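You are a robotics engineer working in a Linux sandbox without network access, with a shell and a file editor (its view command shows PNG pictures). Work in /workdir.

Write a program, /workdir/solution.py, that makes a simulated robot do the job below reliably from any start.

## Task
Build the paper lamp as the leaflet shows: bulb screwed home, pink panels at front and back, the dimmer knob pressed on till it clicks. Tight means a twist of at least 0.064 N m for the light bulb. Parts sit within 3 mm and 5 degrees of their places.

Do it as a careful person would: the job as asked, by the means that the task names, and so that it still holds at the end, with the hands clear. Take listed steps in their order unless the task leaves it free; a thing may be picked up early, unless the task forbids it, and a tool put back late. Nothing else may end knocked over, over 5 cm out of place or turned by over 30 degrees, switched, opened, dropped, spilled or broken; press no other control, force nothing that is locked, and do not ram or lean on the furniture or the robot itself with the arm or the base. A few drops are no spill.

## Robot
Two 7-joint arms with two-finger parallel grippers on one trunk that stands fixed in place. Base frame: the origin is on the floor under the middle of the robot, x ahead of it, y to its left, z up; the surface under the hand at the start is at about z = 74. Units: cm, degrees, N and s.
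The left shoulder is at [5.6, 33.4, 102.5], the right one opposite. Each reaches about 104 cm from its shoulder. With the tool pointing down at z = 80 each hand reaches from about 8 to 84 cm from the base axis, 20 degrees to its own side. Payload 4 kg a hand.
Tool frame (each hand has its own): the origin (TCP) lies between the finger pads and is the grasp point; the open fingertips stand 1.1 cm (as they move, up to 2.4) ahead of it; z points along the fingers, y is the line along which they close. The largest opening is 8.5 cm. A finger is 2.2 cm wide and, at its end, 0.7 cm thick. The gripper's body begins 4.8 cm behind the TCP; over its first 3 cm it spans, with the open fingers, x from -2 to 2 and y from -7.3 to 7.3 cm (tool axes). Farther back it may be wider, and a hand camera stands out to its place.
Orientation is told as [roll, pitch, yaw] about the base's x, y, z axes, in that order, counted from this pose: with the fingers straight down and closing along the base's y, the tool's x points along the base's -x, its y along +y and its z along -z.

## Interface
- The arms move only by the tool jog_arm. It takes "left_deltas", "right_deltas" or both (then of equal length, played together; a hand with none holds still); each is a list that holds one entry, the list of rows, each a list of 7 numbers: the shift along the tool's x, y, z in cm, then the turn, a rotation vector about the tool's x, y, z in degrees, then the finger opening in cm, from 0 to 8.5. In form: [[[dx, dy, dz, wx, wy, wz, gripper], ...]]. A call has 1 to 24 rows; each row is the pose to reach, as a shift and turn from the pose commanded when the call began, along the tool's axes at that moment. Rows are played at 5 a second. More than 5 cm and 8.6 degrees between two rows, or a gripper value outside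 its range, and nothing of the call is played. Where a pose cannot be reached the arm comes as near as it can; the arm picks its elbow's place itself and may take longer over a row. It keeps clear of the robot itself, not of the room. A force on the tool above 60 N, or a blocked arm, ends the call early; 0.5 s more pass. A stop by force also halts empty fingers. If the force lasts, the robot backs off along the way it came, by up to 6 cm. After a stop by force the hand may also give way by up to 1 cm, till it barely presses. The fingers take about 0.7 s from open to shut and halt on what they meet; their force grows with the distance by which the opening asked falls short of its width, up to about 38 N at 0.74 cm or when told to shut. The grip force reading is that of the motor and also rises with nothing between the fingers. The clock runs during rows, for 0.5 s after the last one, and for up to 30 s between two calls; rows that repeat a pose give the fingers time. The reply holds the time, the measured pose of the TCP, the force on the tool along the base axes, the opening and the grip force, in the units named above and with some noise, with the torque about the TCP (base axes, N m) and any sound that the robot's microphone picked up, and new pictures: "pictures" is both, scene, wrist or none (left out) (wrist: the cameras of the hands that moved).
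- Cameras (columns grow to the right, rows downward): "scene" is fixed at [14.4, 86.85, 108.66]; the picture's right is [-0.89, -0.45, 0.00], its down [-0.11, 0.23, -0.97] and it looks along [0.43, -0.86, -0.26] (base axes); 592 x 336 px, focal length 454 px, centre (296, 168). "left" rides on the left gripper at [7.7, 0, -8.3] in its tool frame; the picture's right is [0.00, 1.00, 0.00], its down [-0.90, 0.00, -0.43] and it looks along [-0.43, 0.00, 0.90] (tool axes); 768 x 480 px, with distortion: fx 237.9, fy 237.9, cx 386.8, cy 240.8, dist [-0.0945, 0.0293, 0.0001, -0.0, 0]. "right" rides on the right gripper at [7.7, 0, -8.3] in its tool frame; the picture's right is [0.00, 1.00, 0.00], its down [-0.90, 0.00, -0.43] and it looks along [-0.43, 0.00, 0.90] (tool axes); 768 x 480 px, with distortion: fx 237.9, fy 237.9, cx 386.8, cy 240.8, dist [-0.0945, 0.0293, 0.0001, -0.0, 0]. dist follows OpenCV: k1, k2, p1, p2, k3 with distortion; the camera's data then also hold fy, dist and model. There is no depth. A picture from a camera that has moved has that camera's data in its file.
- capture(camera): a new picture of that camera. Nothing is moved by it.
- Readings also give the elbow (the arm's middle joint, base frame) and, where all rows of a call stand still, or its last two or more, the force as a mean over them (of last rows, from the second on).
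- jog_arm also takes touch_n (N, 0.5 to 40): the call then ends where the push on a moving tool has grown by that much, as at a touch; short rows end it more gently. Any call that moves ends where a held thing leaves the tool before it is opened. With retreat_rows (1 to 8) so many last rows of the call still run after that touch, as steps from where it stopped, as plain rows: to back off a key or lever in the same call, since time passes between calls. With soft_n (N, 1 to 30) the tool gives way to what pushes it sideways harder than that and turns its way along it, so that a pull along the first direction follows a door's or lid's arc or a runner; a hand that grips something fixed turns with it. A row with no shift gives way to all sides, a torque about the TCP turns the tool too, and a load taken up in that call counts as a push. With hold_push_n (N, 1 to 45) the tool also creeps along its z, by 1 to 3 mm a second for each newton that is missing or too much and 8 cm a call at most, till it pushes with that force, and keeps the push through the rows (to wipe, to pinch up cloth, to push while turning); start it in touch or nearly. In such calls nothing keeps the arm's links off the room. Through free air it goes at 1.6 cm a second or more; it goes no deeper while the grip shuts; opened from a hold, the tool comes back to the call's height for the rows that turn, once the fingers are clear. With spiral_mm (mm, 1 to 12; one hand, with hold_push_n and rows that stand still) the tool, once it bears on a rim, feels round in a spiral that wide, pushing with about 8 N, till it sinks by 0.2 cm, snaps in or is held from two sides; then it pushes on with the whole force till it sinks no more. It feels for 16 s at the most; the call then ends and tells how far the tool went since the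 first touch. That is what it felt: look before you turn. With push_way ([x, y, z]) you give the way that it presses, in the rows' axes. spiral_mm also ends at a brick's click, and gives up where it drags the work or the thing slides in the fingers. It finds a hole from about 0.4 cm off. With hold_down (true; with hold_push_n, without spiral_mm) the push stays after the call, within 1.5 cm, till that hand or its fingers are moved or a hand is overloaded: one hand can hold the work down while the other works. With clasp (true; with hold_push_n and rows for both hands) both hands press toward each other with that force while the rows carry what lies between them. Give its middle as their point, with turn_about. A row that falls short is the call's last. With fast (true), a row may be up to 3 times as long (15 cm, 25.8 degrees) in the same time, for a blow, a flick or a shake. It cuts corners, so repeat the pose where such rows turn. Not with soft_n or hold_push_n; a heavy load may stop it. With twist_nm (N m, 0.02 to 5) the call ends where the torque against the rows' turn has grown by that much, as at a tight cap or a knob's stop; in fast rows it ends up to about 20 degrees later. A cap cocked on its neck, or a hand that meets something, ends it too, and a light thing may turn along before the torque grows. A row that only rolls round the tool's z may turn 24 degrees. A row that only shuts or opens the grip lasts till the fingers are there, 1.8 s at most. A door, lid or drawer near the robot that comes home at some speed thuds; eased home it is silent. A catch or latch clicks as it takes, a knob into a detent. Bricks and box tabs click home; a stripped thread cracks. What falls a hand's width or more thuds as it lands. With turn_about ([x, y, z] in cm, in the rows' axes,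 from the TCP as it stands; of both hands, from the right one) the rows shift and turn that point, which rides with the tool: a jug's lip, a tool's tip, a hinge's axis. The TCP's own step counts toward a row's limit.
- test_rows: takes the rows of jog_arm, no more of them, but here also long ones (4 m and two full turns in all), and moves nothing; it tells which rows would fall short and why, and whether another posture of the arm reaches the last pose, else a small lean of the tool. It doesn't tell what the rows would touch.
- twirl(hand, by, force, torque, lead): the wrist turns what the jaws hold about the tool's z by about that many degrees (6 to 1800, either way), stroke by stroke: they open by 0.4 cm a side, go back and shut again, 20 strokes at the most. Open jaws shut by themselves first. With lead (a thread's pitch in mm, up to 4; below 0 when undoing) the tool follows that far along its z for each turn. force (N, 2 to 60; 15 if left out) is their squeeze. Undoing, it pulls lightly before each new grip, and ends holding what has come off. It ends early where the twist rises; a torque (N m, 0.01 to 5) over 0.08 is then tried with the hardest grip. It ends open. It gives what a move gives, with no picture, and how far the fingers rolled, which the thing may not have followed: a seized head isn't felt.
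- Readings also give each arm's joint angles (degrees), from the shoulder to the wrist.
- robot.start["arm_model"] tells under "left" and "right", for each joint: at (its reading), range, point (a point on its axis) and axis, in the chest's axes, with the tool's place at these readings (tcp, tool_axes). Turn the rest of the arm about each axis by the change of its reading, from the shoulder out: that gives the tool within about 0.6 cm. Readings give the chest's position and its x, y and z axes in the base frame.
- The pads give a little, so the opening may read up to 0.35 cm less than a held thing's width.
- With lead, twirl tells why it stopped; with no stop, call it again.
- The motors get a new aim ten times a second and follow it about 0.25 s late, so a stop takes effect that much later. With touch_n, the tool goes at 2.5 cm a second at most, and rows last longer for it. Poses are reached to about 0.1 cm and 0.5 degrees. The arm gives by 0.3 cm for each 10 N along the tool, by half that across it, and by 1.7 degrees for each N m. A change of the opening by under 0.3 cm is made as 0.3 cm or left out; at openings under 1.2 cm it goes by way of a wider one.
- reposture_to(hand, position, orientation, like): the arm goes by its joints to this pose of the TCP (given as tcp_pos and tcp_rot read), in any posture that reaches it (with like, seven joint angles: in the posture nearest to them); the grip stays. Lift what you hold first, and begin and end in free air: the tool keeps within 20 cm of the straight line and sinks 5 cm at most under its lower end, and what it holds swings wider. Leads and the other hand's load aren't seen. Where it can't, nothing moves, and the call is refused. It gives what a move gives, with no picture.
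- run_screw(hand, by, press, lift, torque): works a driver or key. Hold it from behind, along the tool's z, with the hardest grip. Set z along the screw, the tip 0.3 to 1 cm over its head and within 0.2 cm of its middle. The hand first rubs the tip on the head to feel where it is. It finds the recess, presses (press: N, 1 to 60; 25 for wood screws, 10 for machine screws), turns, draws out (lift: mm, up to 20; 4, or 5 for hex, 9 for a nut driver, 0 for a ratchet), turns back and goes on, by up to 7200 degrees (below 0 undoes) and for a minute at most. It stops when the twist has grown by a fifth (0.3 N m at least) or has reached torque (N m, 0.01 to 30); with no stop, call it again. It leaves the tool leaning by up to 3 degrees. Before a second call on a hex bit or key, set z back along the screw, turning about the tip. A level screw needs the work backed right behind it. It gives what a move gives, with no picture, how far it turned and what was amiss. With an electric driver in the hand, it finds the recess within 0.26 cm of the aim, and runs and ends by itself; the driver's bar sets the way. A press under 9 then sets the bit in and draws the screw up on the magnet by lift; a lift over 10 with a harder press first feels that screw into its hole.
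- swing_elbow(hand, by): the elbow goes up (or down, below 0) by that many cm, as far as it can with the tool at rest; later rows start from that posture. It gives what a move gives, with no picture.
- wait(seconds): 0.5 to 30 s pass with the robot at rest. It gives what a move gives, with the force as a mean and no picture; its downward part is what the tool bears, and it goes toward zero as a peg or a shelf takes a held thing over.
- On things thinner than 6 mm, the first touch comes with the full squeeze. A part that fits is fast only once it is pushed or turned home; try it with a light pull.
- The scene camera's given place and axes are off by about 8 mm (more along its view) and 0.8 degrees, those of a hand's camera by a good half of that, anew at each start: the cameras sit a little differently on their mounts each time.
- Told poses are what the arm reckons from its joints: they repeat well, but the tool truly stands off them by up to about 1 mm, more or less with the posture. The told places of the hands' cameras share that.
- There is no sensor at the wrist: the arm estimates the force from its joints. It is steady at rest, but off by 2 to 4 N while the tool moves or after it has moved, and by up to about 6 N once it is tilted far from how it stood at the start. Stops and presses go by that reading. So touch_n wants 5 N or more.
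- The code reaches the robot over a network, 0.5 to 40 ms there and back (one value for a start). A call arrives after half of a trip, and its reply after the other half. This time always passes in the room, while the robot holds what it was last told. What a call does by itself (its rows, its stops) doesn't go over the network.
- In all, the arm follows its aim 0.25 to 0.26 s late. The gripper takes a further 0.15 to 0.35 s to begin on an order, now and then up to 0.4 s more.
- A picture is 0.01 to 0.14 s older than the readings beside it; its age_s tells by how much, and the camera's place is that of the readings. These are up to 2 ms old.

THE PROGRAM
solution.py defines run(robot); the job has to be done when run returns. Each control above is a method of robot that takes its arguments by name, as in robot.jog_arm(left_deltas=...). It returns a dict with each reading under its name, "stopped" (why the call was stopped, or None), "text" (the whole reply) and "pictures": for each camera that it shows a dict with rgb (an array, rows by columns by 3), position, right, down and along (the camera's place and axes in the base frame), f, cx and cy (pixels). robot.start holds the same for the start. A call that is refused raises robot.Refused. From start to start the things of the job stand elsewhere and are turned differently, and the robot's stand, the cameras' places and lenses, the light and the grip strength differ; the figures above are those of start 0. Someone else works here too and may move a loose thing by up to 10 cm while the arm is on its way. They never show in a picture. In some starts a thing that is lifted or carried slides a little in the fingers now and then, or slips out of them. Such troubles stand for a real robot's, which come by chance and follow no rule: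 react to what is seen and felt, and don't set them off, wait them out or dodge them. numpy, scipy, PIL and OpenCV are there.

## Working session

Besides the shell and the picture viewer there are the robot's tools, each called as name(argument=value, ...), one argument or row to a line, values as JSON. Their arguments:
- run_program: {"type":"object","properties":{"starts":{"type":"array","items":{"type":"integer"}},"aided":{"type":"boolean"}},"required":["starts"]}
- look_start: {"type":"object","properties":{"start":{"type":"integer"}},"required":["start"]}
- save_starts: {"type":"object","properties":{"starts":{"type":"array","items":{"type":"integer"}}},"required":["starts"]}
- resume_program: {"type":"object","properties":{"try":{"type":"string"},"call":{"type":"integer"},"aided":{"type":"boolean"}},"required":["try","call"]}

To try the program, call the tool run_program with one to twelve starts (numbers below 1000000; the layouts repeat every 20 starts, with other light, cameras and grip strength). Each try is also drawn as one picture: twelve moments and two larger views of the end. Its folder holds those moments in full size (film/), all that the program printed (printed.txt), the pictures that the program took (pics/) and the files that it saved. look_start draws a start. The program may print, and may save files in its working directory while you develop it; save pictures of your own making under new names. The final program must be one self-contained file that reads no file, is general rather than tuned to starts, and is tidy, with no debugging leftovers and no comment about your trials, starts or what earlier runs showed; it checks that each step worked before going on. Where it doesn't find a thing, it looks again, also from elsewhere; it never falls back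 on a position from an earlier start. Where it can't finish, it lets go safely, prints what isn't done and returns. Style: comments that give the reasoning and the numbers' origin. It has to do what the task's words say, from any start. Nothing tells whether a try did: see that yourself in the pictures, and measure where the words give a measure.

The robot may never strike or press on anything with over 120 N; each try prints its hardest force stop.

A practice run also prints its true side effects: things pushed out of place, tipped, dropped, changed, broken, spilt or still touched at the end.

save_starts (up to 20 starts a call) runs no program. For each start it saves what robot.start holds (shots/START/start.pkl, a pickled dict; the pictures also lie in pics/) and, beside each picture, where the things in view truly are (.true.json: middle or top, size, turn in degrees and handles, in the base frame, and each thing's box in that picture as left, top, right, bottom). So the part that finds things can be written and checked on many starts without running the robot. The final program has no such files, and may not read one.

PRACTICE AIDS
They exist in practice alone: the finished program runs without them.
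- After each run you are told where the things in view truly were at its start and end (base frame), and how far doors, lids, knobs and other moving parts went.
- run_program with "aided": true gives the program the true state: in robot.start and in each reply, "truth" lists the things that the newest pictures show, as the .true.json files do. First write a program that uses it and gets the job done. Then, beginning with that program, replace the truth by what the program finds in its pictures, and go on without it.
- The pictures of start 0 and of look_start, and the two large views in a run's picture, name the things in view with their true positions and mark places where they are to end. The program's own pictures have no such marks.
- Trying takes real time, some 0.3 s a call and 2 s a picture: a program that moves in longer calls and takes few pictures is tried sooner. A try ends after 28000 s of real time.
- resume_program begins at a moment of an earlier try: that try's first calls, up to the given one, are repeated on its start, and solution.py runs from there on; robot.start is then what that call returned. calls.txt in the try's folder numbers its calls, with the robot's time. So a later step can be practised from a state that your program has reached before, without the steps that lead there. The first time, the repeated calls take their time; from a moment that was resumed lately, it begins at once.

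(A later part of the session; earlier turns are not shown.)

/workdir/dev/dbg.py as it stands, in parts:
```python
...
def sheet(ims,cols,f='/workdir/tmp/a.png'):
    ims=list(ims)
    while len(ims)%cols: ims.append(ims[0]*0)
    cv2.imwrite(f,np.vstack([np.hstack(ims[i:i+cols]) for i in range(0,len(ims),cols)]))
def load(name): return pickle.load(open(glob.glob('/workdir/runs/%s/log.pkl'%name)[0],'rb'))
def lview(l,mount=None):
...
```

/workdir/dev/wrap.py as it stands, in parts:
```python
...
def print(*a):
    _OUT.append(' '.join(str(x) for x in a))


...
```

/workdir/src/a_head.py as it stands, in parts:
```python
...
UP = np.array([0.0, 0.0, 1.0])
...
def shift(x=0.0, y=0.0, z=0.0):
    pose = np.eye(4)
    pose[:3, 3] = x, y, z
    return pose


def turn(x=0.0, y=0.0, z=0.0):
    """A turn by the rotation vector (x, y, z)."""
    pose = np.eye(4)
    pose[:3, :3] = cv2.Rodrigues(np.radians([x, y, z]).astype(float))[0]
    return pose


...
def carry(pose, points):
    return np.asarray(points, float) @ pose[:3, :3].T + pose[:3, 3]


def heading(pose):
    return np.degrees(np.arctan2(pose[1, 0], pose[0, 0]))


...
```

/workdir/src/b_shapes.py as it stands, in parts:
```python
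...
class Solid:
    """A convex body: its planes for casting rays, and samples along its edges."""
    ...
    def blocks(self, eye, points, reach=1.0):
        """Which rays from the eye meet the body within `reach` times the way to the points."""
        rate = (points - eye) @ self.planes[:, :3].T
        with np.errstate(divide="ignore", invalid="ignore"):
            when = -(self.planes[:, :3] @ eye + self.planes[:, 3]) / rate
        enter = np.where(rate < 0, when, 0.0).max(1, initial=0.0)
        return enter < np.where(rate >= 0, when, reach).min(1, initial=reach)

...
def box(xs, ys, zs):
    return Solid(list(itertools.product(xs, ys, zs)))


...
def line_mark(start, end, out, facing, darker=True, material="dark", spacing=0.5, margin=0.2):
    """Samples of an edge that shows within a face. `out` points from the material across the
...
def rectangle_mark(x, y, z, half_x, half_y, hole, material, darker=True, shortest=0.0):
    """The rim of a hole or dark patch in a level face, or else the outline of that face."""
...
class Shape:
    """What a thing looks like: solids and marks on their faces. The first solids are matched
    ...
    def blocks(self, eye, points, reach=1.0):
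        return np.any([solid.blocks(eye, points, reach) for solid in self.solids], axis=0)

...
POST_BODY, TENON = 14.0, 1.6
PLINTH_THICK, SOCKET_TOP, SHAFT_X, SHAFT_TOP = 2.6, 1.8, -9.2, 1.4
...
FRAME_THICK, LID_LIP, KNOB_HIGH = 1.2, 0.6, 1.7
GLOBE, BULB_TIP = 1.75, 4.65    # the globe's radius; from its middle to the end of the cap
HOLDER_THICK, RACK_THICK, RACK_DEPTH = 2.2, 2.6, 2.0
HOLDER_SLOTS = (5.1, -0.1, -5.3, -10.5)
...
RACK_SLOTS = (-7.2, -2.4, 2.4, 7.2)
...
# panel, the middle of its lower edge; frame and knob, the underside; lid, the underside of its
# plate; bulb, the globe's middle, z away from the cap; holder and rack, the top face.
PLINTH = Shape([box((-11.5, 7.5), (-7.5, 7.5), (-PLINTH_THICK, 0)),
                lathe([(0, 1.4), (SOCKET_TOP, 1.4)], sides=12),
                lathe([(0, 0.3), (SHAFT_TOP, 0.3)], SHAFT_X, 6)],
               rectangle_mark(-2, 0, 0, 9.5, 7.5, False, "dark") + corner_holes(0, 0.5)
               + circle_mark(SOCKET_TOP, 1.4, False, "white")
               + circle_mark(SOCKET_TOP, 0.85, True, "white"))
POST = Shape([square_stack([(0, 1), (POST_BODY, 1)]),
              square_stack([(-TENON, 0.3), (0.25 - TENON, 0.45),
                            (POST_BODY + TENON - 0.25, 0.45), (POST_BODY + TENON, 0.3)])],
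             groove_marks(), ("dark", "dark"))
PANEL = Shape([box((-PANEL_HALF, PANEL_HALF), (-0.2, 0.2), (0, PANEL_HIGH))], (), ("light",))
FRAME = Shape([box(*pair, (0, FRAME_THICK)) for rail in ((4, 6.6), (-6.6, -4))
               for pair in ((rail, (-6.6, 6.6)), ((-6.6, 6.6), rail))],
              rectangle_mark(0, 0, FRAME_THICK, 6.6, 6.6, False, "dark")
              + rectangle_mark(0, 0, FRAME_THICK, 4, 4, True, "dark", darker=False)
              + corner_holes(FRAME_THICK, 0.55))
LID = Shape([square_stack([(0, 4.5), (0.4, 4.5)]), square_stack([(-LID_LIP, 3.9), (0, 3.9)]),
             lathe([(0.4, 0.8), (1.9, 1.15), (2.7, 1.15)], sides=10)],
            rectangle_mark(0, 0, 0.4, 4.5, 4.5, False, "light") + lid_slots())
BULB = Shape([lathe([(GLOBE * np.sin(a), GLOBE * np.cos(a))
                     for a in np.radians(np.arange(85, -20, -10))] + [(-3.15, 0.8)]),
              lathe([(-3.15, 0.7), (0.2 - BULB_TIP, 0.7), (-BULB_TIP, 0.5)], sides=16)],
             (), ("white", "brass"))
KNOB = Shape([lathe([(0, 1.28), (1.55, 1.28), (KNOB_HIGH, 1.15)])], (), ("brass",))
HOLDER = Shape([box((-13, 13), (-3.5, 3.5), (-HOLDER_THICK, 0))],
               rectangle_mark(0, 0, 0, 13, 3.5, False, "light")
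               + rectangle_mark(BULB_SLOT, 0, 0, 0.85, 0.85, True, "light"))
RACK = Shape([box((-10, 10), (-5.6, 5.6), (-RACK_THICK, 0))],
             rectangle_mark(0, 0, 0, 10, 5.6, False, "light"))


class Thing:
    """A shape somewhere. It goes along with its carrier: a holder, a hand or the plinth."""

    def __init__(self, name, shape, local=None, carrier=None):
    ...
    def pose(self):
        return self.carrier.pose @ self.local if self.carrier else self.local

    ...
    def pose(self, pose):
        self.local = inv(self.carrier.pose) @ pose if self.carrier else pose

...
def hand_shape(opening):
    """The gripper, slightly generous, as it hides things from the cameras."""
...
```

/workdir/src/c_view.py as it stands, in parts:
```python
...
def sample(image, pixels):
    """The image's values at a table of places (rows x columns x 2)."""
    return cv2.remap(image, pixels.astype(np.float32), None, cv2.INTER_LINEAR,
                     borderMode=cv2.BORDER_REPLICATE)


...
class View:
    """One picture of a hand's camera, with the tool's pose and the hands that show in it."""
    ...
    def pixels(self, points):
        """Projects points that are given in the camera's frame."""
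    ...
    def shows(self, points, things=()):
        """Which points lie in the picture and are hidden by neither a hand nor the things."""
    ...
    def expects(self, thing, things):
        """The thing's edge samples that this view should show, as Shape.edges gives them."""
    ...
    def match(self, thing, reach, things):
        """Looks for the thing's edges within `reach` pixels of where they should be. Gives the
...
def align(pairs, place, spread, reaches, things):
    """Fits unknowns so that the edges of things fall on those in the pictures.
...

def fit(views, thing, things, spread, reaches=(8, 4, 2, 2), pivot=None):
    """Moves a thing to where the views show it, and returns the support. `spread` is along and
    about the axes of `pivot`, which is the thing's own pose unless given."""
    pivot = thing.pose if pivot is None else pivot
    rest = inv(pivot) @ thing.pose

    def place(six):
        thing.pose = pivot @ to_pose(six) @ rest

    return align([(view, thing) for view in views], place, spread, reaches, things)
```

run_program(
  starts=[3,6,11,17,13,19],
  aided=true,
)

```text
start 3: the program ran to its end; ended at 70 s after 46 calls; force stops 0; side effects: none; picture: runs/012_start3/film.png
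truly, at the start (base frame, cm): grooved post middle [67.1, 26.2, 83.2], turned -88.0 degrees; grooved post middle [67.2, 21.0, 83.2], turned -88.0 degrees; grooved post middle [67.4, 15.8, 83.2], turned -88.0 degrees; grooved post middle [67.6, 10.6, 83.2], turned -88.0 degrees; pink lamp panel middle [65.1, -31.8, 81.5], turned -24.0 degrees; white lamp panel middle [63.1, -36.3, 81.5], turned -24.0 degrees; pink lamp panel middle [61.2, -40.5, 81.5], turned -24.0 degrees; white lamp panel middle [59.2, -45.1, 81.5], turned -24.0 degrees; top frame middle [40.2, 11.0, 74.6], turned 5.0 degrees; lamp lid middle [54.4, 29.5, 75.6], turned -153.0 degrees; light bulb middle [67.8, 5.0, 77.7], turned -88.0 degrees; dimmer knob middle [38.6, -26.6, 74.8], turned -23.0 degrees; lamp plinth middle [50.9, -10.0, 76.2], turned -90.0 degrees; post holder middle [67.4, 15.7, 75.1], turned -88.0 degrees; panel holder middle [62.1, -38.4, 75.3], turned -114.0 degrees
truly, at the end (base frame, cm): grooved post middle [67.1, 26.2, 83.2], turned -88.0 degrees; grooved post middle [67.2, 21.0, 83.2], turned -88.0 degrees; grooved post middle [67.4, 15.8, 83.2], turned -88.0 degrees; grooved post middle [67.6, 10.6, 83.2], turned -88.0 degrees; pink lamp panel middle [65.1, -31.8, 81.5], turned -24.0 degrees; white lamp panel middle [63.1, -36.3, 81.5], turned -24.0 degrees; pink lamp panel middle [61.2, -40.5, 81.5], turned -24.0 degrees; white lamp panel middle [59.2, -45.1, 81.5], turned -24.0 degrees; top frame middle [40.2, 11.0, 74.6], turned 5.0 degrees; lamp lid middle [54.4, 29.5, 75.6], turned -153.0 degrees; light bulb middle [67.8, 5.0, 77.7], turned -88.0 degrees; dimmer knob middle [38.6, -26.6, 74.8], turned -23.0 degrees; panel holder middle [62.1, -38.4, 75.3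], turned -114.0 degrees; post holder middle [67.4, 15.7, 75.1], turned -88.0 degrees; lamp plinth middle [50.9, -10.0, 76.2], turned -90.0 degrees; beige kit box middle [86.9, 42.0, 77.5], turned -87.0 degrees
   look 13 right call 46 t 70.0 [ 60.  -27.9 104.   -0.1  -9.9   0.1]
calls 46 pictures 14 real 81 cpu 2

start 6: the program ran to its end; ended at 76 s after 46 calls; force stops 0; side effects: none; picture: runs/012_start6/film.png
truly, at the start (base frame, cm): grooved post middle [58.2, 21.4, 83.2], turned -84.0 degrees; grooved post middle [58.8, 16.3, 83.2], turned -84.0 degrees; grooved post middle [59.3, 11.1, 83.2], turned -84.0 degrees; grooved post middle [59.9, 5.9, 83.2], turned -84.0 degrees; pink lamp panel middle [54.2, -30.6, 81.5], turned -4.0 degrees; white lamp panel middle [53.9, -35.6, 81.5], turned -4.0 degrees; pink lamp panel middle [53.6, -40.1, 81.5], turned -4.0 degrees; white lamp panel middle [53.3, -45.1, 81.5], turned -4.0 degrees; top frame middle [37.5, 3.0, 74.6], turned -168.0 degrees; lamp lid middle [46.1, 28.0, 75.6], turned 7.0 degrees; light bulb middle [60.2, -8.5, 75.4], turned 64.0 degrees; dimmer knob middle [31.6, -30.1, 74.8], turned 103.0 degrees; post holder middle [59.3, 11.0, 75.1], turned -84.0 degrees; lamp plinth middle [45.9, -15.0, 76.2], turned -90.0 degrees; lamp leaflet middle [77.1, -14.3, 87.3], turned -89.0 degrees; panel holder middle [53.8, -37.8, 75.3], turned -94.0 degrees
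truly, at the end (base frame, cm): grooved post middle [58.2, 21.4, 83.2], turned -84.0 degrees; grooved post middle [58.8, 16.3, 83.2], turned -84.0 degrees; grooved post middle [59.3, 11.1, 83.2], turned -84.0 degrees; grooved post middle [59.9, 5.9, 83.2], turned -84.0 degrees; pink lamp panel middle [54.2, -30.6, 81.5], turned -4.0 degrees; white lamp panel middle [53.9, -35.6, 81.5], turned -4.0 degrees; pink lamp panel middle [53.6, -40.1, 81.5], turned -4.0 degrees; white lamp panel middle [53.3, -45.1, 81.5], turned -4.0 degrees; top frame middle [37.5, 3.0, 74.6], turned -168.0 degrees; lamp lid middle [46.1, 28.0, 75.6], turned 7.0 degrees; light bulb middle [60.2, -8.5, 75.4], turned 64.0 degrees; dimmer knob middle [31.6, -30.1, 74.8], turned 103.0 degrees; lamp leaflet middle [77.1, -14.3, 87.3], turned -89.0 degrees; panel holder middle [53.8, -37.8, 75.3], turned -94.0 degrees; post holder middle [59.3, 11.0, 75.1], turned -84.0 degrees; lamp plinth middle [45.9, -15.0, 76.2], turned -90.0 degrees
   look 13 right call 46 t 76.2 [ 60.1 -28.  104.   -0.2  -9.9  -0.1]
calls 46 pictures 14 real 87 cpu 2

start 11: the program ran to its end; ended at 67 s after 46 calls; force stops 0; side effects: none; picture: runs/012_start11/film.png
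truly, at the start (base frame, cm): grooved post middle [67.7, 31.3, 83.2], turned -80.0 degrees; grooved post middle [68.6, 26.2, 83.2], turned -80.0 degrees; grooved post middle [69.5, 21.1, 83.2], turned -80.0 degrees; grooved post middle [70.4, 15.9, 83.2], turned -80.0 degrees; pink lamp panel middle [64.9, -23.0, 81.5], turned 7.0 degrees; white lamp panel middle [65.5, -27.9, 81.5], turned 7.0 degrees; pink lamp panel middle [66.1, -32.5, 81.5], turned 7.0 degrees; white lamp panel middle [66.8, -37.4, 81.5], turned 7.0 degrees; top frame middle [49.1, 9.9, 74.6], turned 100.0 degrees; lamp lid middle [44.8, 24.6, 75.6], turned -6.0 degrees; light bulb middle [69.7, 3.4, 75.4], turned -168.0 degrees; dimmer knob middle [43.7, -21.4, 74.8], turned -168.0 degrees; lamp plinth middle [55.9, -10.0, 76.2], turned -90.0 degrees; panel holder middle [65.8, -30.2, 75.3], turned -83.0 degrees; lamp leaflet middle [89.9, -15.1, 87.3], turned -89.0 degrees; post holder middle [69.5, 21.0, 75.1], turned -80.0 degrees
truly, at the end (base frame, cm): grooved post middle [67.7, 31.3, 83.2], turned -80.0 degrees; grooved post middle [68.6, 26.2, 83.2], turned -80.0 degrees; grooved post middle [69.5, 21.1, 83.2], turned -80.0 degrees; grooved post middle [70.4, 15.9, 83.2], turned -80.0 degrees; pink lamp panel middle [64.9, -23.0, 81.5], turned 7.0 degrees; white lamp panel middle [65.5, -27.9, 81.5], turned 7.0 degrees; pink lamp panel middle [66.1, -32.5, 81.5], turned 7.0 degrees; white lamp panel middle [66.8, -37.4, 81.5], turned 7.0 degrees; top frame middle [49.1, 9.9, 74.6], turned 100.0 degrees; lamp lid middle [44.8, 24.6, 75.6], turned -6.0 degrees; light bulb middle [69.7, 3.4, 75.4], turned -168.0 degrees; dimmer knob middle [43.7, -21.4, 74.8], turned -168.0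 degrees; panel holder middle [65.8, -30.2, 75.3], turned -83.0 degrees; post holder middle [69.5, 21.0, 75.1], turned -80.0 degrees; lamp plinth middle [55.9, -10.0, 76.2], turned -90.0 degrees; lamp leaflet middle [89.9, -15.1, 87.3], turned -89.0 degrees
   look 13 right call 46 t 67.1 [ 59.9 -28.1 104.   -0.3  -9.8  -0. ]
calls 46 pictures 14 real 77 cpu 2

start 17: the program ran to its end; ended at 77 s after 46 calls; force stops 0; side effects: none; picture: runs/012_start17/film.png
truly, at the start (base frame, cm): grooved post middle [56.6, 30.7, 83.2], turned -85.0 degrees; grooved post middle [57.0, 25.5, 83.2], turned -85.0 degrees; grooved post middle [57.4, 20.4, 83.2], turned -85.0 degrees; grooved post middle [57.8, 15.2, 83.2], turned -85.0 degrees; pink lamp panel middle [60.2, -26.1, 81.5], turned 8.0 degrees; white lamp panel middle [60.9, -31.0, 81.5], turned 8.0 degrees; pink lamp panel middle [61.5, -35.5, 81.5], turned 8.0 degrees; white lamp panel middle [62.2, -40.5, 81.5], turned 8.0 degrees; top frame middle [37.9, 10.2, 74.6], turned -103.0 degrees; lamp lid middle [70.2, 17.5, 75.6], turned 130.0 degrees; light bulb middle [53.2, 2.1, 75.4], turned -45.0 degrees; dimmer knob middle [35.6, -27.4, 74.8], turned 62.0 degrees; lamp plinth middle [50.9, -10.0, 76.2], turned -90.0 degrees; post holder middle [57.4, 20.3, 75.1], turned -85.0 degrees; panel holder middle [61.2, -33.3, 75.3], turned -82.0 degrees
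truly, at the end (base frame, cm): grooved post middle [56.6, 30.7, 83.2], turned -85.0 degrees; grooved post middle [57.0, 25.5, 83.2], turned -85.0 degrees; grooved post middle [57.4, 20.4, 83.2], turned -85.0 degrees; grooved post middle [57.8, 15.2, 83.2], turned -85.0 degrees; pink lamp panel middle [60.2, -26.1, 81.5], turned 8.0 degrees; white lamp panel middle [60.9, -31.0, 81.5], turned 8.0 degrees; pink lamp panel middle [61.5, -35.5, 81.5], turned 8.0 degrees; white lamp panel middle [62.2, -40.5, 81.5], turned 8.0 degrees; top frame middle [37.9, 10.2, 74.6], turned -103.0 degrees; lamp lid middle [70.2, 17.5, 75.6], turned 130.0 degrees; light bulb middle [53.2, 2.1, 75.4], turned -45.0 degrees; dimmer knob middle [35.6, -27.4, 74.8], turned 62.0 degrees; panel holder middle [61.2, -33.3, 75.3], turned -82.0 degrees; post holder middle [57.4, 20.3, 75.1], turned -85.0 degrees; lamp leaflet middle [83.8, -18.3, 87.3], turned -94.0 degrees; lamp plinth middle [50.9, -10.0, 76.2], turned -90.0 degrees
   look 13 right call 46 t 77.2 [ 60.  -28.  104.    0.  -10.    0.2]
calls 46 pictures 14 real 88 cpu 2

start 13: the program ran to its end; ended at 72 s after 46 calls; force stops 0; side effects: none; picture: runs/012_start13/film.png
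truly, at the start (base frame, cm): grooved post middle [63.6, 31.6, 83.2], turned -88.0 degrees; grooved post middle [63.8, 26.4, 83.2], turned -88.0 degrees; grooved post middle [64.0, 21.2, 83.2], turned -88.0 degrees; grooved post middle [64.1, 16.0, 83.2], turned -88.0 degrees; pink lamp panel middle [58.2, -26.6, 81.5], turned 27.0 degrees; white lamp panel middle [60.4, -31.0, 81.5], turned 27.0 degrees; pink lamp panel middle [62.5, -35.1, 81.5], turned 27.0 degrees; white lamp panel middle [64.8, -39.6, 81.5], turned 27.0 degrees; top frame middle [46.4, 21.1, 74.6], turned 116.0 degrees; lamp lid middle [49.5, 38.3, 75.6], turned -174.0 degrees; light bulb middle [51.7, 8.0, 75.4], turned -167.0 degrees; dimmer knob middle [39.5, -18.5, 74.8], turned -153.0 degrees; lamp plinth middle [50.9, -5.0, 76.2], turned -90.0 degrees; panel holder middle [61.5, -33.1, 75.3], turned -63.0 degrees; lamp leaflet middle [84.8, -10.7, 87.3], turned -89.0 degrees; post holder middle [64.0, 21.1, 75.1], turned -88.0 degrees
truly, at the end (base frame, cm): grooved post middle [63.6, 31.6, 83.2], turned -88.0 degrees; grooved post middle [63.8, 26.4, 83.2], turned -88.0 degrees; grooved post middle [64.0, 21.2, 83.2], turned -88.0 degrees; grooved post middle [64.1, 16.0, 83.2], turned -88.0 degrees; pink lamp panel middle [58.2, -26.6, 81.5], turned 27.0 degrees; white lamp panel middle [60.4, -31.0, 81.5], turned 27.0 degrees; pink lamp panel middle [62.5, -35.1, 81.5], turned 27.0 degrees; white lamp panel middle [64.8, -39.6, 81.5], turned 27.0 degrees; top frame middle [46.4, 21.1, 74.6], turned 116.0 degrees; lamp lid middle [49.5, 38.3, 75.6], turned -174.0 degrees; light bulb middle [51.7, 8.0, 75.4], turned -167.0 degrees; dimmer knob middle [39.5, -18.5, 74.8], turned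 -153.0 degrees; panel holder middle [61.5, -33.1, 75.3], turned -63.0 degrees; post holder middle [64.0, 21.1, 75.1], turned -88.0 degrees; lamp leaflet middle [84.8, -10.7, 87.3], turned -89.0 degrees; lamp plinth middle [50.9, -5.0, 76.2], turned -90.0 degrees
   look 13 right call 46 t 72.3 [ 60.1 -28.  103.9   0.2  -9.5  -0.1]
calls 46 pictures 14 real 84 cpu 2

start 19: the program ran to its end; ended at 63 s after 46 calls; force stops 0; side effects: none; picture: runs/012_start19/film.png
truly, at the start (base frame, cm): grooved post middle [47.2, 34.6, 83.2], turned -65.0 degrees; grooved post middle [49.4, 29.9, 83.2], turned -65.0 degrees; grooved post middle [51.6, 25.1, 83.2], turned -65.0 degrees; grooved post middle [53.8, 20.4, 83.2], turned -65.0 degrees; pink lamp panel middle [57.5, -20.4, 81.5], turned -10.0 degrees; white lamp panel middle [56.7, -25.3, 81.5], turned -10.0 degrees; pink lamp panel middle [55.9, -29.8, 81.5], turned -10.0 degrees; white lamp panel middle [55.1, -34.7, 81.5], turned -10.0 degrees; top frame middle [33.0, 13.8, 74.6], turned -159.0 degrees; lamp lid middle [33.4, 36.8, 75.6], turned 29.0 degrees; light bulb middle [61.5, 1.7, 75.4], turned 129.0 degrees; dimmer knob middle [37.8, -22.5, 74.8], turned -147.0 degrees; lamp plinth middle [45.9, -5.0, 76.2], turned -90.0 degrees; post holder middle [51.6, 25.1, 75.1], turned -65.0 degrees; panel holder middle [56.3, -27.6, 75.3], turned -100.0 degrees; lamp leaflet middle [79.4, -11.4, 87.3], turned -96.0 degrees
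truly, at the end (base frame, cm): grooved post middle [47.2, 34.6, 83.2], turned -65.0 degrees; grooved post middle [49.4, 29.9, 83.2], turned -65.0 degrees; grooved post middle [51.6, 25.1, 83.2], turned -65.0 degrees; grooved post middle [53.8, 20.4, 83.2], turned -65.0 degrees; pink lamp panel middle [57.5, -20.4, 81.5], turned -10.0 degrees; white lamp panel middle [56.7, -25.3, 81.5], turned -10.0 degrees; pink lamp panel middle [55.9, -29.8, 81.5], turned -10.0 degrees; white lamp panel middle [55.1, -34.7, 81.5], turned -10.0 degrees; top frame middle [33.0, 13.8, 74.6], turned -159.0 degrees; lamp lid middle [33.4, 36.8, 75.6], turned 29.0 degrees; light bulb middle [61.5, 1.7, 75.4], turned 129.0 degrees; dimmer knob middle [37.8, -22.5, 74.8], turned -147.0 degrees; panel holder middle [56.3, -27.6, 75.3], turned -100.0 degrees; post holder middle [51.6, 25.1, 75.1], turned -65.0 degrees; lamp leaflet middle [79.4, -11.4, 87.3], turned -96.0 degrees; beige kit box middle [81.9, 47.0, 77.5], turned -87.0 degrees
   look 13 right call 46 t 62.8 [ 60.1 -28.  104.   -0.2  -9.9  -0.2]
calls 46 pictures 14 real 77 cpu 2
```

```bash
cd /workdir; grep -h "calibrated\|^plinth" runs/012_*/debug.txt | cut -c1-150 | head -60
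```

```text
plinth 1.416149 0 [ 57.5  -10.3   75.62   0.18  -0.04  -0.6 ] 0.9565217391304348
plinth 1.416149 0 [ 57.73 -10.66  75.44  -0.43   0.4    0.01] 0.9595375722543352
plinth 1.416149 180 [  52.9    -9.66   76.23    1.12    1.73 -179.92] 0.4945652173913043
plinth 1.416149 180 [ 53.2  -10.79  75.83  -0.66   2.53 179.69] 0.48863636363636365
plinth 1.3220466 0 [ 52.92  -8.94  76.46  -0.27   5.04 173.68] 0.22282608695652173
plinth 1.3220466 0 [ 53.74 -10.64  75.42   0.5    0.52 179.96] 0.4772727272727273
plinth 1.3220466 180 [ 57.5  -10.3   75.62   0.17  -0.03  -0.6 ] 0.9565217391304348
plinth 1.3220466 180 [ 57.74 -10.66  75.44  -0.43   0.39  -0.  ] 0.9595375722543352
plinth 1.1872462 0 [56.59 -7.97 77.06 -3.54  1.58 -2.11] 0.5434782608695652
plinth 1.1872462 0 [ 57.74 -10.65  75.44  -0.42   0.4    0.01] 0.9595375722543352
plinth 1.1872462 180 [ 52.59  -7.83  77.13   2.39   5.5  177.85] 0.47282608695652173
plinth 1.1872462 180 [ 53.2  -10.79  75.83  -0.65   2.56 179.7 ] 0.48863636363636365
plinth 1.0503216 0 [ 57.5  -10.31  75.61   0.17  -0.06  -0.57] 0.9619565217391305
plinth 1.0503216 0 [ 57.74 -10.65  75.44  -0.42   0.39   0.  ] 0.9595375722543352
plinth 1.0503216 180 [ 53.5  -10.26  75.6   -0.03  -0.25 179.44] 0.4782608695652174
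plinth 1.0503216 180 [ 53.74 -10.64  75.42   0.51   0.5  179.97] 0.4772727272727273
calibrated left 0.9972602739726028 [ 0.07  0.23 -0.84 -0.2   0.37 -0.53] [ 57.94 -10.05  76.47   0.     0.     0.01]
calibrated right 0.9877216916780355 [ 0.6   0.37 -1.06 -0.28 -0.11  0.28] [ 57.9  -10.01  76.53   0.     0.    -0.23]
plinth 1.5053831 0 [52.17 -5.06 77.32  0.54 -0.27  0.23] 0.9782608695652174
plinth 1.5053831 0 [52.83 -5.08 75.86 -0.13  0.03  0.13] 0.9565217391304348
plinth 1.5053831 180 [ 48.03  -3.68  77.9    1.8    7.01 178.89] 0.4673913043478261
plinth 1.5053831 180 [  48.83   -5.13   75.94   -0.27   -0.46 -179.75] 0.5217391304347826
plinth 1.2831334 0 [ 48.03  -3.68  77.9    1.83   6.99 178.87] 0.4673913043478261
plinth 1.2831334 0 [  48.83   -5.13   75.94   -0.25   -0.45 -179.77] 0.5217391304347826
plinth 1.2831334 180 [52.17 -5.06 77.32  0.54 -0.27  0.23] 0.9782608695652174
plinth 1.2831334 180 [52.83 -5.08 75.86 -0.13  0.03  0.12] 0.9565217391304348
plinth 1.060891 0 [52.17 -5.07 77.31  0.53 -0.29  0.24] 0.9836956521739131
plinth 1.060891 0 [52.83 -5.09 75.87 -0.14  0.04  0.13] 0.9565217391304348
plinth 1.060891 180 [  48.14   -5.04   77.35    0.21    0.97 -179.9 ] 0.5108695652173914
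plinth 1.060891 180 [  48.83   -5.13   75.95   -0.26   -0.46 -179.75] 0.5217391304347826
plinth 1.054705 0 [53.91 -5.27 76.41 -4.96  7.06 -7.37] 0.28804347826086957
plinth 1.054705 0 [52.83 -5.08 75.86 -0.13  0.03  0.13] 0.9565217391304348
plinth 1.054705 180 [ 50.29  -4.58  76.44  11.13   5.79 175.29] 0.20108695652173914
plinth 1.054705 180 [  50.13   -4.5    74.71   -5.4     4.33 -177.98] 0.45652173913043476
calibrated left 0.9931506849315068 [ 0.39  0.38  0.9   0.06 -0.08 -0.03] [52.95 -4.99 76.56  0.    0.    0.05]
calibrated right 0.9918032786885246 [-0.08  0.24 -0.76 -0.13 -0.01  0.29] [52.91 -5.13 76.59  0.    0.   -0.14]
plinth 1.5379303 0 [52.64 -9.25 75.81  0.97 -0.01 -0.05] 0.9782608695652174
plinth 1.5379303 0 [51.99 -9.83 77.04 -0.17  0.07 -0.01] 0.9945652173913043
plinth 1.5379303 180 [ 48.48  -7.61  76.47   2.56   7.17 178.28] 0.5163043478260869
plinth 1.5379303 180 [ 47.91  -9.81  77.03  -0.9    0.45 179.79] 0.5271739130434783
plinth 1.3912873 0 [ 48.48  -7.61  76.47   2.57   7.18 178.27] 0.5163043478260869
plinth 1.3912873 0 [ 47.91  -9.81  77.03  -0.9    0.44 179.78] 0.5271739130434783
plinth 1.3912873 180 [52.64 -9.25 75.81  0.97 -0.01 -0.06] 0.9782608695652174
plinth 1.3912873 180 [51.98 -9.83 77.04 -0.18  0.07 -0.02] 0.9945652173913043
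plinth 1.0859704 0 [50.71 -5.62 78.73 -0.49 -0.3  -0.01] 0.43478260869565216
plinth 1.0859704 0 [51.98 -9.83 77.05 -0.19  0.07 -0.01] 0.9945652173913043
plinth 1.0859704 180 [  46.39   -5.28   79.1     1.12    0.44 -179.54] 0.3804347826086957
plinth 1.0859704 180 [ 47.91  -9.81  77.03  -0.9    0.46 179.79] 0.5271739130434783
plinth 1.0751413 0 [52.44 -7.7  76.42 -4.49  2.06 -2.05] 0.5652173913043478
plinth 1.0751413 0 [53.43 -9.22 75.53  3.34  4.77  2.01] 0.5163043478260869
plinth 1.0751413 180 [ 49.92  -7.87  76.34  10.89   5.78 171.34] 0.30978260869565216
plinth 1.0751413 180 [  50.14   -9.3    75.44  -11.68    3.93 -177.69] 0.33695652173913043
calibrated left 1.0 [-0.25  0.28 -0.67 -0.   -0.13 -0.8 ] [52.87 -9.85 76.56  0.    0.    0.48]
calibrated right 0.9985935302390999 [-0.07  0.31  0.37 -0.32 -0.27 -0.17] [ 52.87 -10.09  76.51   0.     0.     0.21]
plinth 1.3764052 0 [48.43 -4.3  75.48 -0.04  0.09  0.15] 0.9836956521739131
plinth 1.3764052 0 [47.96 -5.52 76.82  0.31  0.15 -0.08] 0.9945652173913043
plinth 1.3764052 180 [  44.42   -3.05   75.99   -0.55   -8.39 -179.76] 0.5108695652173914
plinth 1.3764052 180 [ 43.98  -5.51  76.82   0.24  -0.6  179.92] 0.5380434782608695
plinth 1.2569308 0 [  44.45   -4.28   75.51   -0.37    0.01 -179.81] 0.5271739130434783
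plinth 1.2569308 0 [ 43.98  -5.51  76.82   0.24  -0.59 179.92] 0.5380434782608695
```

```bash
cd /workdir; cat >> dev/dbg.py <<'EOF'
def load(name): return pickle.load(open(glob.glob('/workdir/runs/%s/log.pkl'%name)[0],'rb'))
def lview(l,mount=None):
    f,cx,cy,dist=l['lens']
    pic=dict(f=f,cx=cx,cy=cy,dist=dist,rgb=cv2.imdecode(l['jpg'],1))
    return View(pic,l['tool'],l['mount'] if mount is None else mount,[Thing('hand',hand_shape(min(8.5,g)),p) for p,g in l['hands']])
def lthings(l): return [Thing(n,globals()[s],p) for n,s,p,c in l['things']]
def draw(view,things,others=(),crop=None,zoom=2,hand=False,reach=2,label=''):
    im=cv2.resize(np.clip(255*(view.rgb[...,::-1]/255)**.8,0,255).astype(np.uint8),None,fx=zoom,fy=zoom,interpolation=cv2.INTER_CUBIC)
    allp=[np.zeros((0,2))]
    def dot(p,c):
        for q in p:
            if abs(q).max()<5000: cv2.circle(im,(int((q[0]+.5)*zoom*16-8),int((q[1]+.5)*zoom*16-8)),16 if zoom>1 else 8,c,-1,cv2.LINE_AA,4)
    for t in things:
        oth=list(others)+[x for x in things if x not in others]
        p=view.pixels(carry(inv(view.pose)@t.pose,view.expects(t,oth)[0]));dot(p,(0,0,255));allp.append(p)
        if reach:
            m=view.match(t,reach,oth);dot(m[1][m[3]],(0,255,255));dot(m[1][~m[3]],(255,128,0))
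    if hand:
        for h in view.hands:
            for s in h.shape.solids:
                s2=Solid(s.corners,.15);P=carry(inv(view.pose)@h.pose,s2.points);dot(view.pixels(P[P[:,2]>1]),(255,255,0))
    if crop:
        p=np.vstack(allp);c=((p.min(0)+p.max(0))/2*zoom).astype(int) if len(p) else np.array([384,240])*zoom
        w,h=crop;x0=int(np.clip(c[0]-w//2,0,im.shape[1]-w));y0=int(np.clip(c[1]-h//2,0,im.shape[0]-h));im=im[y0:y0+h,x0:x0+w]
    im=im[::-1,::-1].copy()
    cv2.putText(im,str(label),(4,16),0,.55,(255,255,255),2);cv2.putText(im,str(label),(4,16),0,.55,(0,0,0),1)
    return im
EOF
cat > dev/t5.py <<'EOF'
exec(open('/workdir/dev/dbg.py').read())
ims=[]
for n in ['012_start6','012_start17','012_start11']:
    log=load(n);M={l['arm']:l['mount'] for l in log}
    for i in (0,1,11,13): ims.append(draw(lview(log[i],M[log[i]['arm']]),[],zoom=1,label=n+' %d'%i))
sheet(ims[:12],4)
im=cv2.imread('/workdir/tmp/a.png');cv2.imwrite('/workdir/tmp/a.png',cv2.resize(im,None,fx=.65,fy=.65,interpolation=cv2.INTER_AREA))
EOF
python3 dev/t5.py
```

```text
(no output)
```

View /workdir/tmp/a.png

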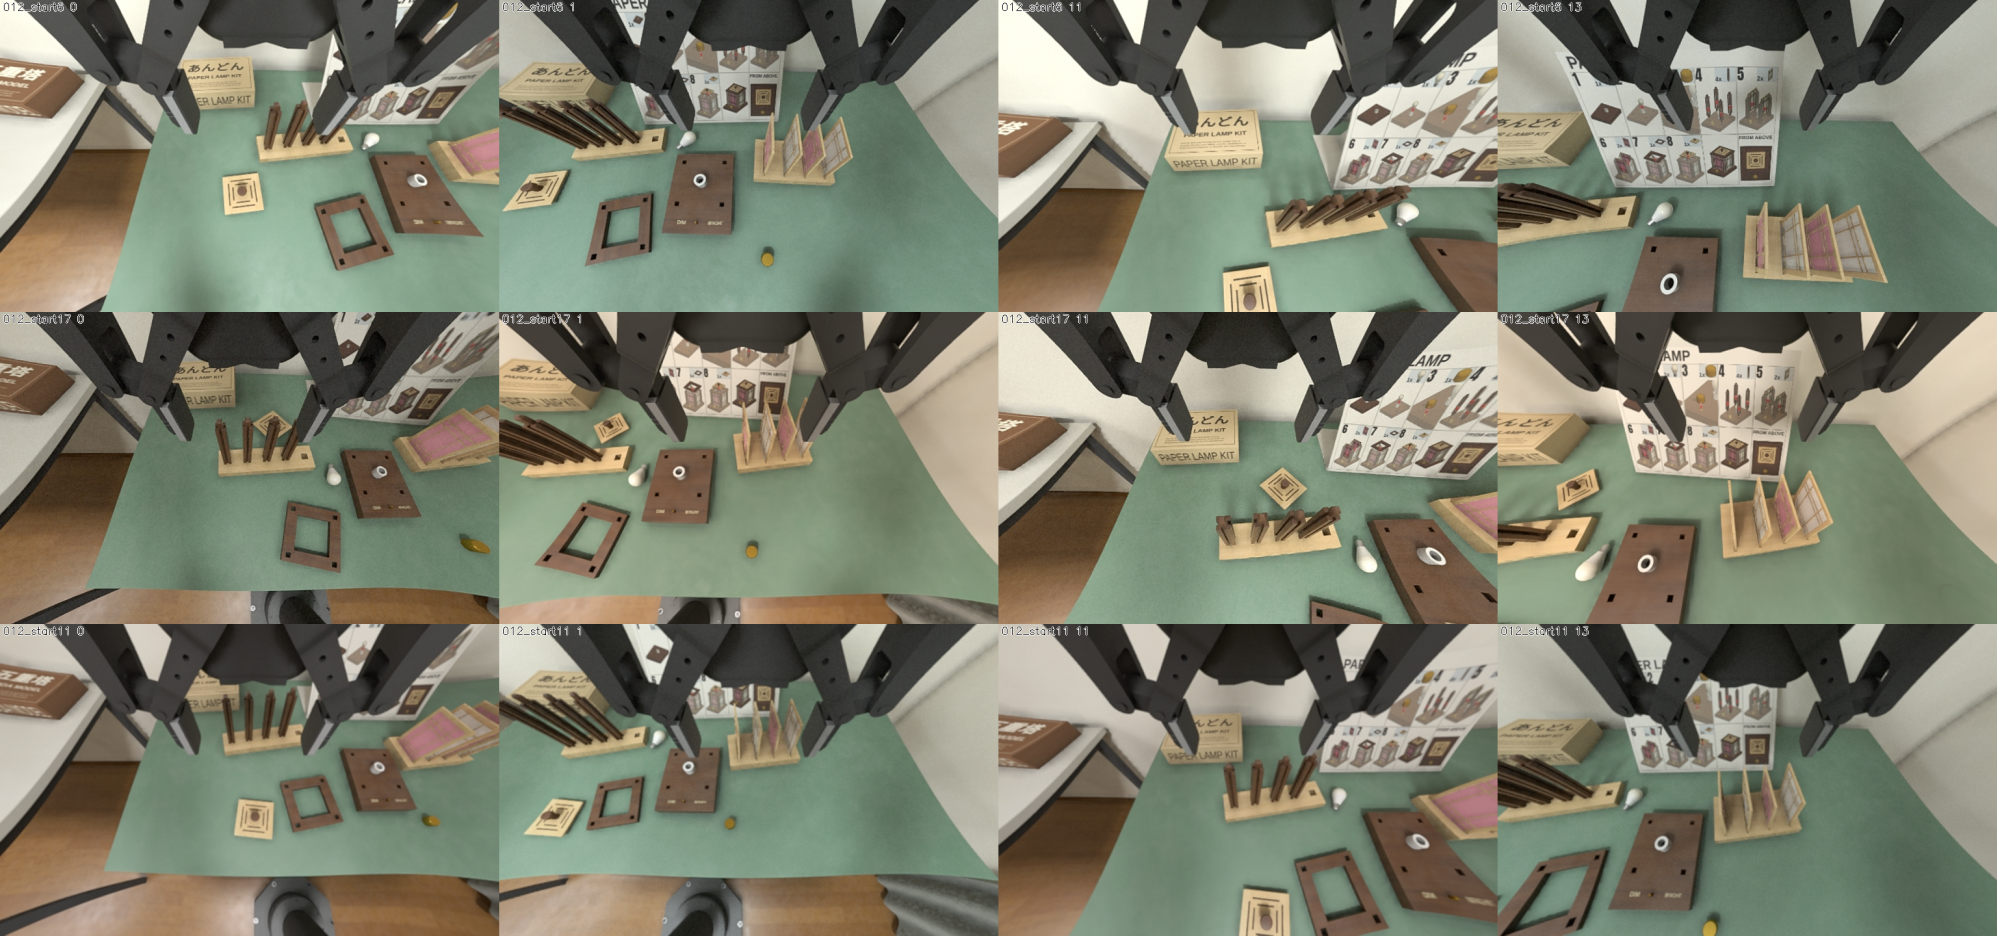

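```bash
cd /workdir; python3 - <<'EOF'
s=open('src/b_shapes.py').read()
s=s.replace('(), ("white", "brass"))','(), ("white", "white"))')
s=s.replace('''             rectangle_mark(0, 0, 0, 10, 5.6, False, "light"))
''','''             rectangle_mark(0, 0, 0, 10, 5.6, False, "light"))
LEAFLET = Shape([box((0, 0.5), (-21, 21), (0, 29.7))],
                line_mark((0, -21, 0), (0, 21, 0), -UP, (-1, 0, 0), False, "white", 1.0)
                + [mark for y in (-21, 21) for mark in
                   line_mark((0, y, 0), (0, y, 5), (0, y / 21, 0), (-1, 0, 0), False, "white")])
''')
s=s.replace("holder and rack, the top face.","holder and rack, the top face;\n# leaflet, the middle of its foot.")
open('src/b_shapes.py','w').write(s)
s=open('src/c_view.py').read()
s=s.replace('''def fit(views, thing, things, spread, reaches=(8, 4, 2, 2), pivot=None):
    """Moves a thing to where the views show it, and returns the support. `spread` is along and
    about the axes of `pivot`, which is the thing's own pose unless given."""''','''def fit(views, thing, things, spread, reaches=(8, 4, 2, 2), pivot=None):
    """Moves a thing to where the views show it, and returns the support. `spread` is along and
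    about the axes of `pivot`, which is the thing's own pose unless given. The posts hide much
    of their holder, but stand true in it, so their edges count as its own."""
    group = [thing] + [t for t in things if t.carrier is thing and thing.shape is HOLDER]''')
s=s.replace("align([(view, thing) for view in views], place, spread, reaches, things)","align(list(itertools.product(views, group)), place, spread, reaches, things)")
open('src/c_view.py','w').write(s)
EOF
cat > src/d_find.py <<'EOF'
# -------------------------------------------------------------------------------- finding

CELL = 0.4                                  # the maps' grid: the knob is six cells wide
WORK_AREA = ((20, 90), (-58, 58))           # what the arms reach of the table
ON_TABLE = (1.0, 1.0, 0.05, 0.1, 0.1, 6.0)  # how far a thing that rests flat may be off a guess
FOUND = 0.6     # the support of a true fit is 0.8 to 1; that of a false one stays under 0.55

# How each loose thing rests on the table: its pose there, the height at which it shows its
# footprint, the turns that make a difference, and its colour. The bulb lies on globe and cap.
RESTS = {PLINTH: (shift(z=PLINTH_THICK), PLINTH_THICK, range(0, 360, 6), "dark"),
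         LEAFLET: (turn(y=27), 0.0, range(-40, 41, 4), "white"),
         HOLDER: (shift(z=HOLDER_THICK), HOLDER_THICK, range(0, 360, 5), "light"),
         RACK: (shift(z=RACK_THICK), RACK_THICK, range(0, 180, 6), "light"),
         FRAME: (shift(), FRAME_THICK, range(0, 90, 6), "dark"),
         LID: (shift(z=LID_LIP), 1.0, range(0, 90, 8), "light"),
         BULB: (shift(z=GLOBE) @ turn(y=78), GLOBE, range(0, 360, 15), "white"),
         KNOB: (shift(), 1.2, range(1), "brass"),
         POST: (shift(-POST_BODY / 2, 0, 1) @ turn(y=90), 1.4, range(0, 180, 6), "dark")}


def evidence(views, colour, height, things):
    """A map of the plane at a height: 1 where it shows the colour, -1 where it is bare.

    A cell is bare if any view sees the table through it; a tall thing in front can hide the
    colour from some views, but one that sees it is enough."""
    xs, ys = (np.arange(*span, CELL) for span in WORK_AREA)
    points = np.stack(np.meshgrid(xs, ys, [height]), -1)[:, :, 0]
    coloured, bare = np.zeros((2, *points.shape[:2]), np.float32)
    for view in views:
        pixels = view.pixels(carry(inv(view.pose), points))
        seen = view.shows(points.reshape(-1, 3), things).reshape(bare.shape)
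        bare = np.maximum(bare, seen * sample(view.looks["table"], pixels))
        coloured = np.maximum(coloured, seen * sample(view.looks[colour], pixels))
    return coloured * (1 - bare) - bare


def guesses(shape, views, table, things, count=6):
    """The places on the table at which the shape's footprint, with a bare ring around it,
    matches the views best."""
    rest, height, angles, colour = RESTS[shape]
    seen = evidence(views, colour, table + height, things)
    half = int((norm(carry(rest, shape.corners)[:, :2], axis=1).max() + 2) / CELL)
    steps = np.arange(-half, half + 1) * CELL
    floor = np.stack(np.meshgrid(steps, steps, [-1.0]), -1).reshape(-1, 3)
    inside = shape.blocks(carry(inv(rest), 1e4 * UP), carry(inv(rest), floor))
    inside = inside.reshape(len(steps), -1).astype(np.float32)
    ring = cv2.dilate(inside, np.ones((7, 7))) - inside
    kernel = inside / inside.sum() - 0.7 * ring / ring.sum()
    scores = np.array([cv2.filter2D(seen, -1, cv2.warpAffine(
        kernel, cv2.getRotationMatrix2D((half, half), -angle, 1), kernel.shape)) for angle in angles])
    for _ in range(count):
        index, row, column = np.unravel_index(scores.argmax(), scores.shape)
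        if scores[index, row, column] < 0.45:       # a clear view scores 1.7
            return
        yield shift(WORK_AREA[0][0] + column * CELL, WORK_AREA[1][0] + row * CELL,
                    table) @ turn(z=angles[index])
        alike = np.abs((np.array(angles) - angles[index] + 180) % 360 - 180) < 40
        scores[alike, max(0, row - 6):row + 7, max(0, column - 6):column + 7] = 0


def best_views(views, thing, things, count=3):
    """The views that show most of the thing's edges, near ones first."""
    def worth(view):
        return len(view.expects(thing, things)[0]) / norm(view.pose[:3, 3] - thing.pose[:3, 3])
    return sorted(views, key=worth, reverse=True)[:count]


def locate(thing, views, table, things):
    """Searches the table for a thing and moves it to the best fit. Returns that fit's support;
    below FOUND the thing stays where it was."""
    others = [t for t in things if thing not in (t, t.carrier)]
    before = thing.carrier, thing.local
    thing.carrier, best = None, (0.0, None)
    for place in guesses(thing.shape, views, table, others):
        thing.pose = place @ RESTS[thing.shape][0]
        support = fit(best_views(views, thing, things), thing, things, ON_TABLE, pivot=place)
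        if support > best[0]:
            best = support, thing.pose
    thing.carrier, thing.local = (None, best[1]) if best[0] >= FOUND else before
    return best[0]


EOF
cat > dev/t6.py <<'EOF'
exec(open('/workdir/dev/dbg.py').read())
import json,time
def truth(s):
    T={}
    for f in glob.glob(f'/workdir/shots/{s}/pics/*.true.json'):
        for t in json.load(open(f)): T[(t['name'],tuple(t['centre']))]=t
    return list(T.values())
NM={'plinth':'plinth','holder':'post holder','rack':'panel holder','frame':'frame','lid':'lid','bulb':'bulb','knob':'knob','leaflet':'leaflet'}
_fit=fit;S=[]
def fit(*a,**k):
    s=_fit(*a,**k);S.append((round(s,2),a[1].pose[:2,3].round(0).astype(int).tolist(),round(heading(a[1].pose))));return s
ims=[]
for n in ['011_start0','011_start8','012_start3','012_start6','012_start17','012_start11','012_start13','012_start19']:
    log=load(n);M={l['arm']:l['mount'] for l in log}
    views=[lview(log[i],M[log[i]['arm']]) for i in eval(sys.argv[1])]
    T=truth(int(n.split('start')[1]));things=[];print(n)
    for name,shape in (('plinth',PLINTH),('leaflet',LEAFLET),('holder',HOLDER),('rack',RACK),('frame',FRAME),('lid',LID),('bulb',BULB),('knob',KNOB)):
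        t=Thing(name,shape);new=[t]
        if shape is HOLDER: new+=[Thing('post',POST,shift(x),t) for x in HOLDER_SLOTS]
        if shape is RACK: new+=[Thing('panel',PANEL,shift(x,0,-2)@turn(z=90),t) for x in RACK_SLOTS]
        t0=time.time();S.clear();s=locate(t,views,74,things+new)
        tt=[x for x in T if NM[name] in x['name']]
        if s>=FOUND:
            things+=new;c=carry(t.pose,shape.middle)
            print('  %-8s %.2f'%(name,s),'err',(c-tt[0]['centre'])[:2] if tt else None,'%.1fs'%(time.time()-t0),[x for x in S if norm(np.array(x[1])-t.pose[:2,3])>1.5 or abs((x[2]-heading(t.pose)+45)%90-45)>5 or shape is HOLDER][:5])
        else: print('  %-8s NOT FOUND'%name,S)
    ims.append(draw(views[1],things,zoom=1,label=n))
sheet(ims,3)
EOF
python3 dev/t6.py "[0,1,11,13,4,8]"
```

```text
Traceback (most recent call last):
  File "/workdir/dev/t6.py", line 16, in <module>
    T=truth(int(n.split('start')[1]));things=[];print(n)
  File "/workdir/dev/t6.py", line 6, in truth
    for t in json.load(open(f)): T[(t['name'],tuple(t['centre']))]=t
                                    ~^^^^^^^^
TypeError: string indices must be integers, not 'str'
```

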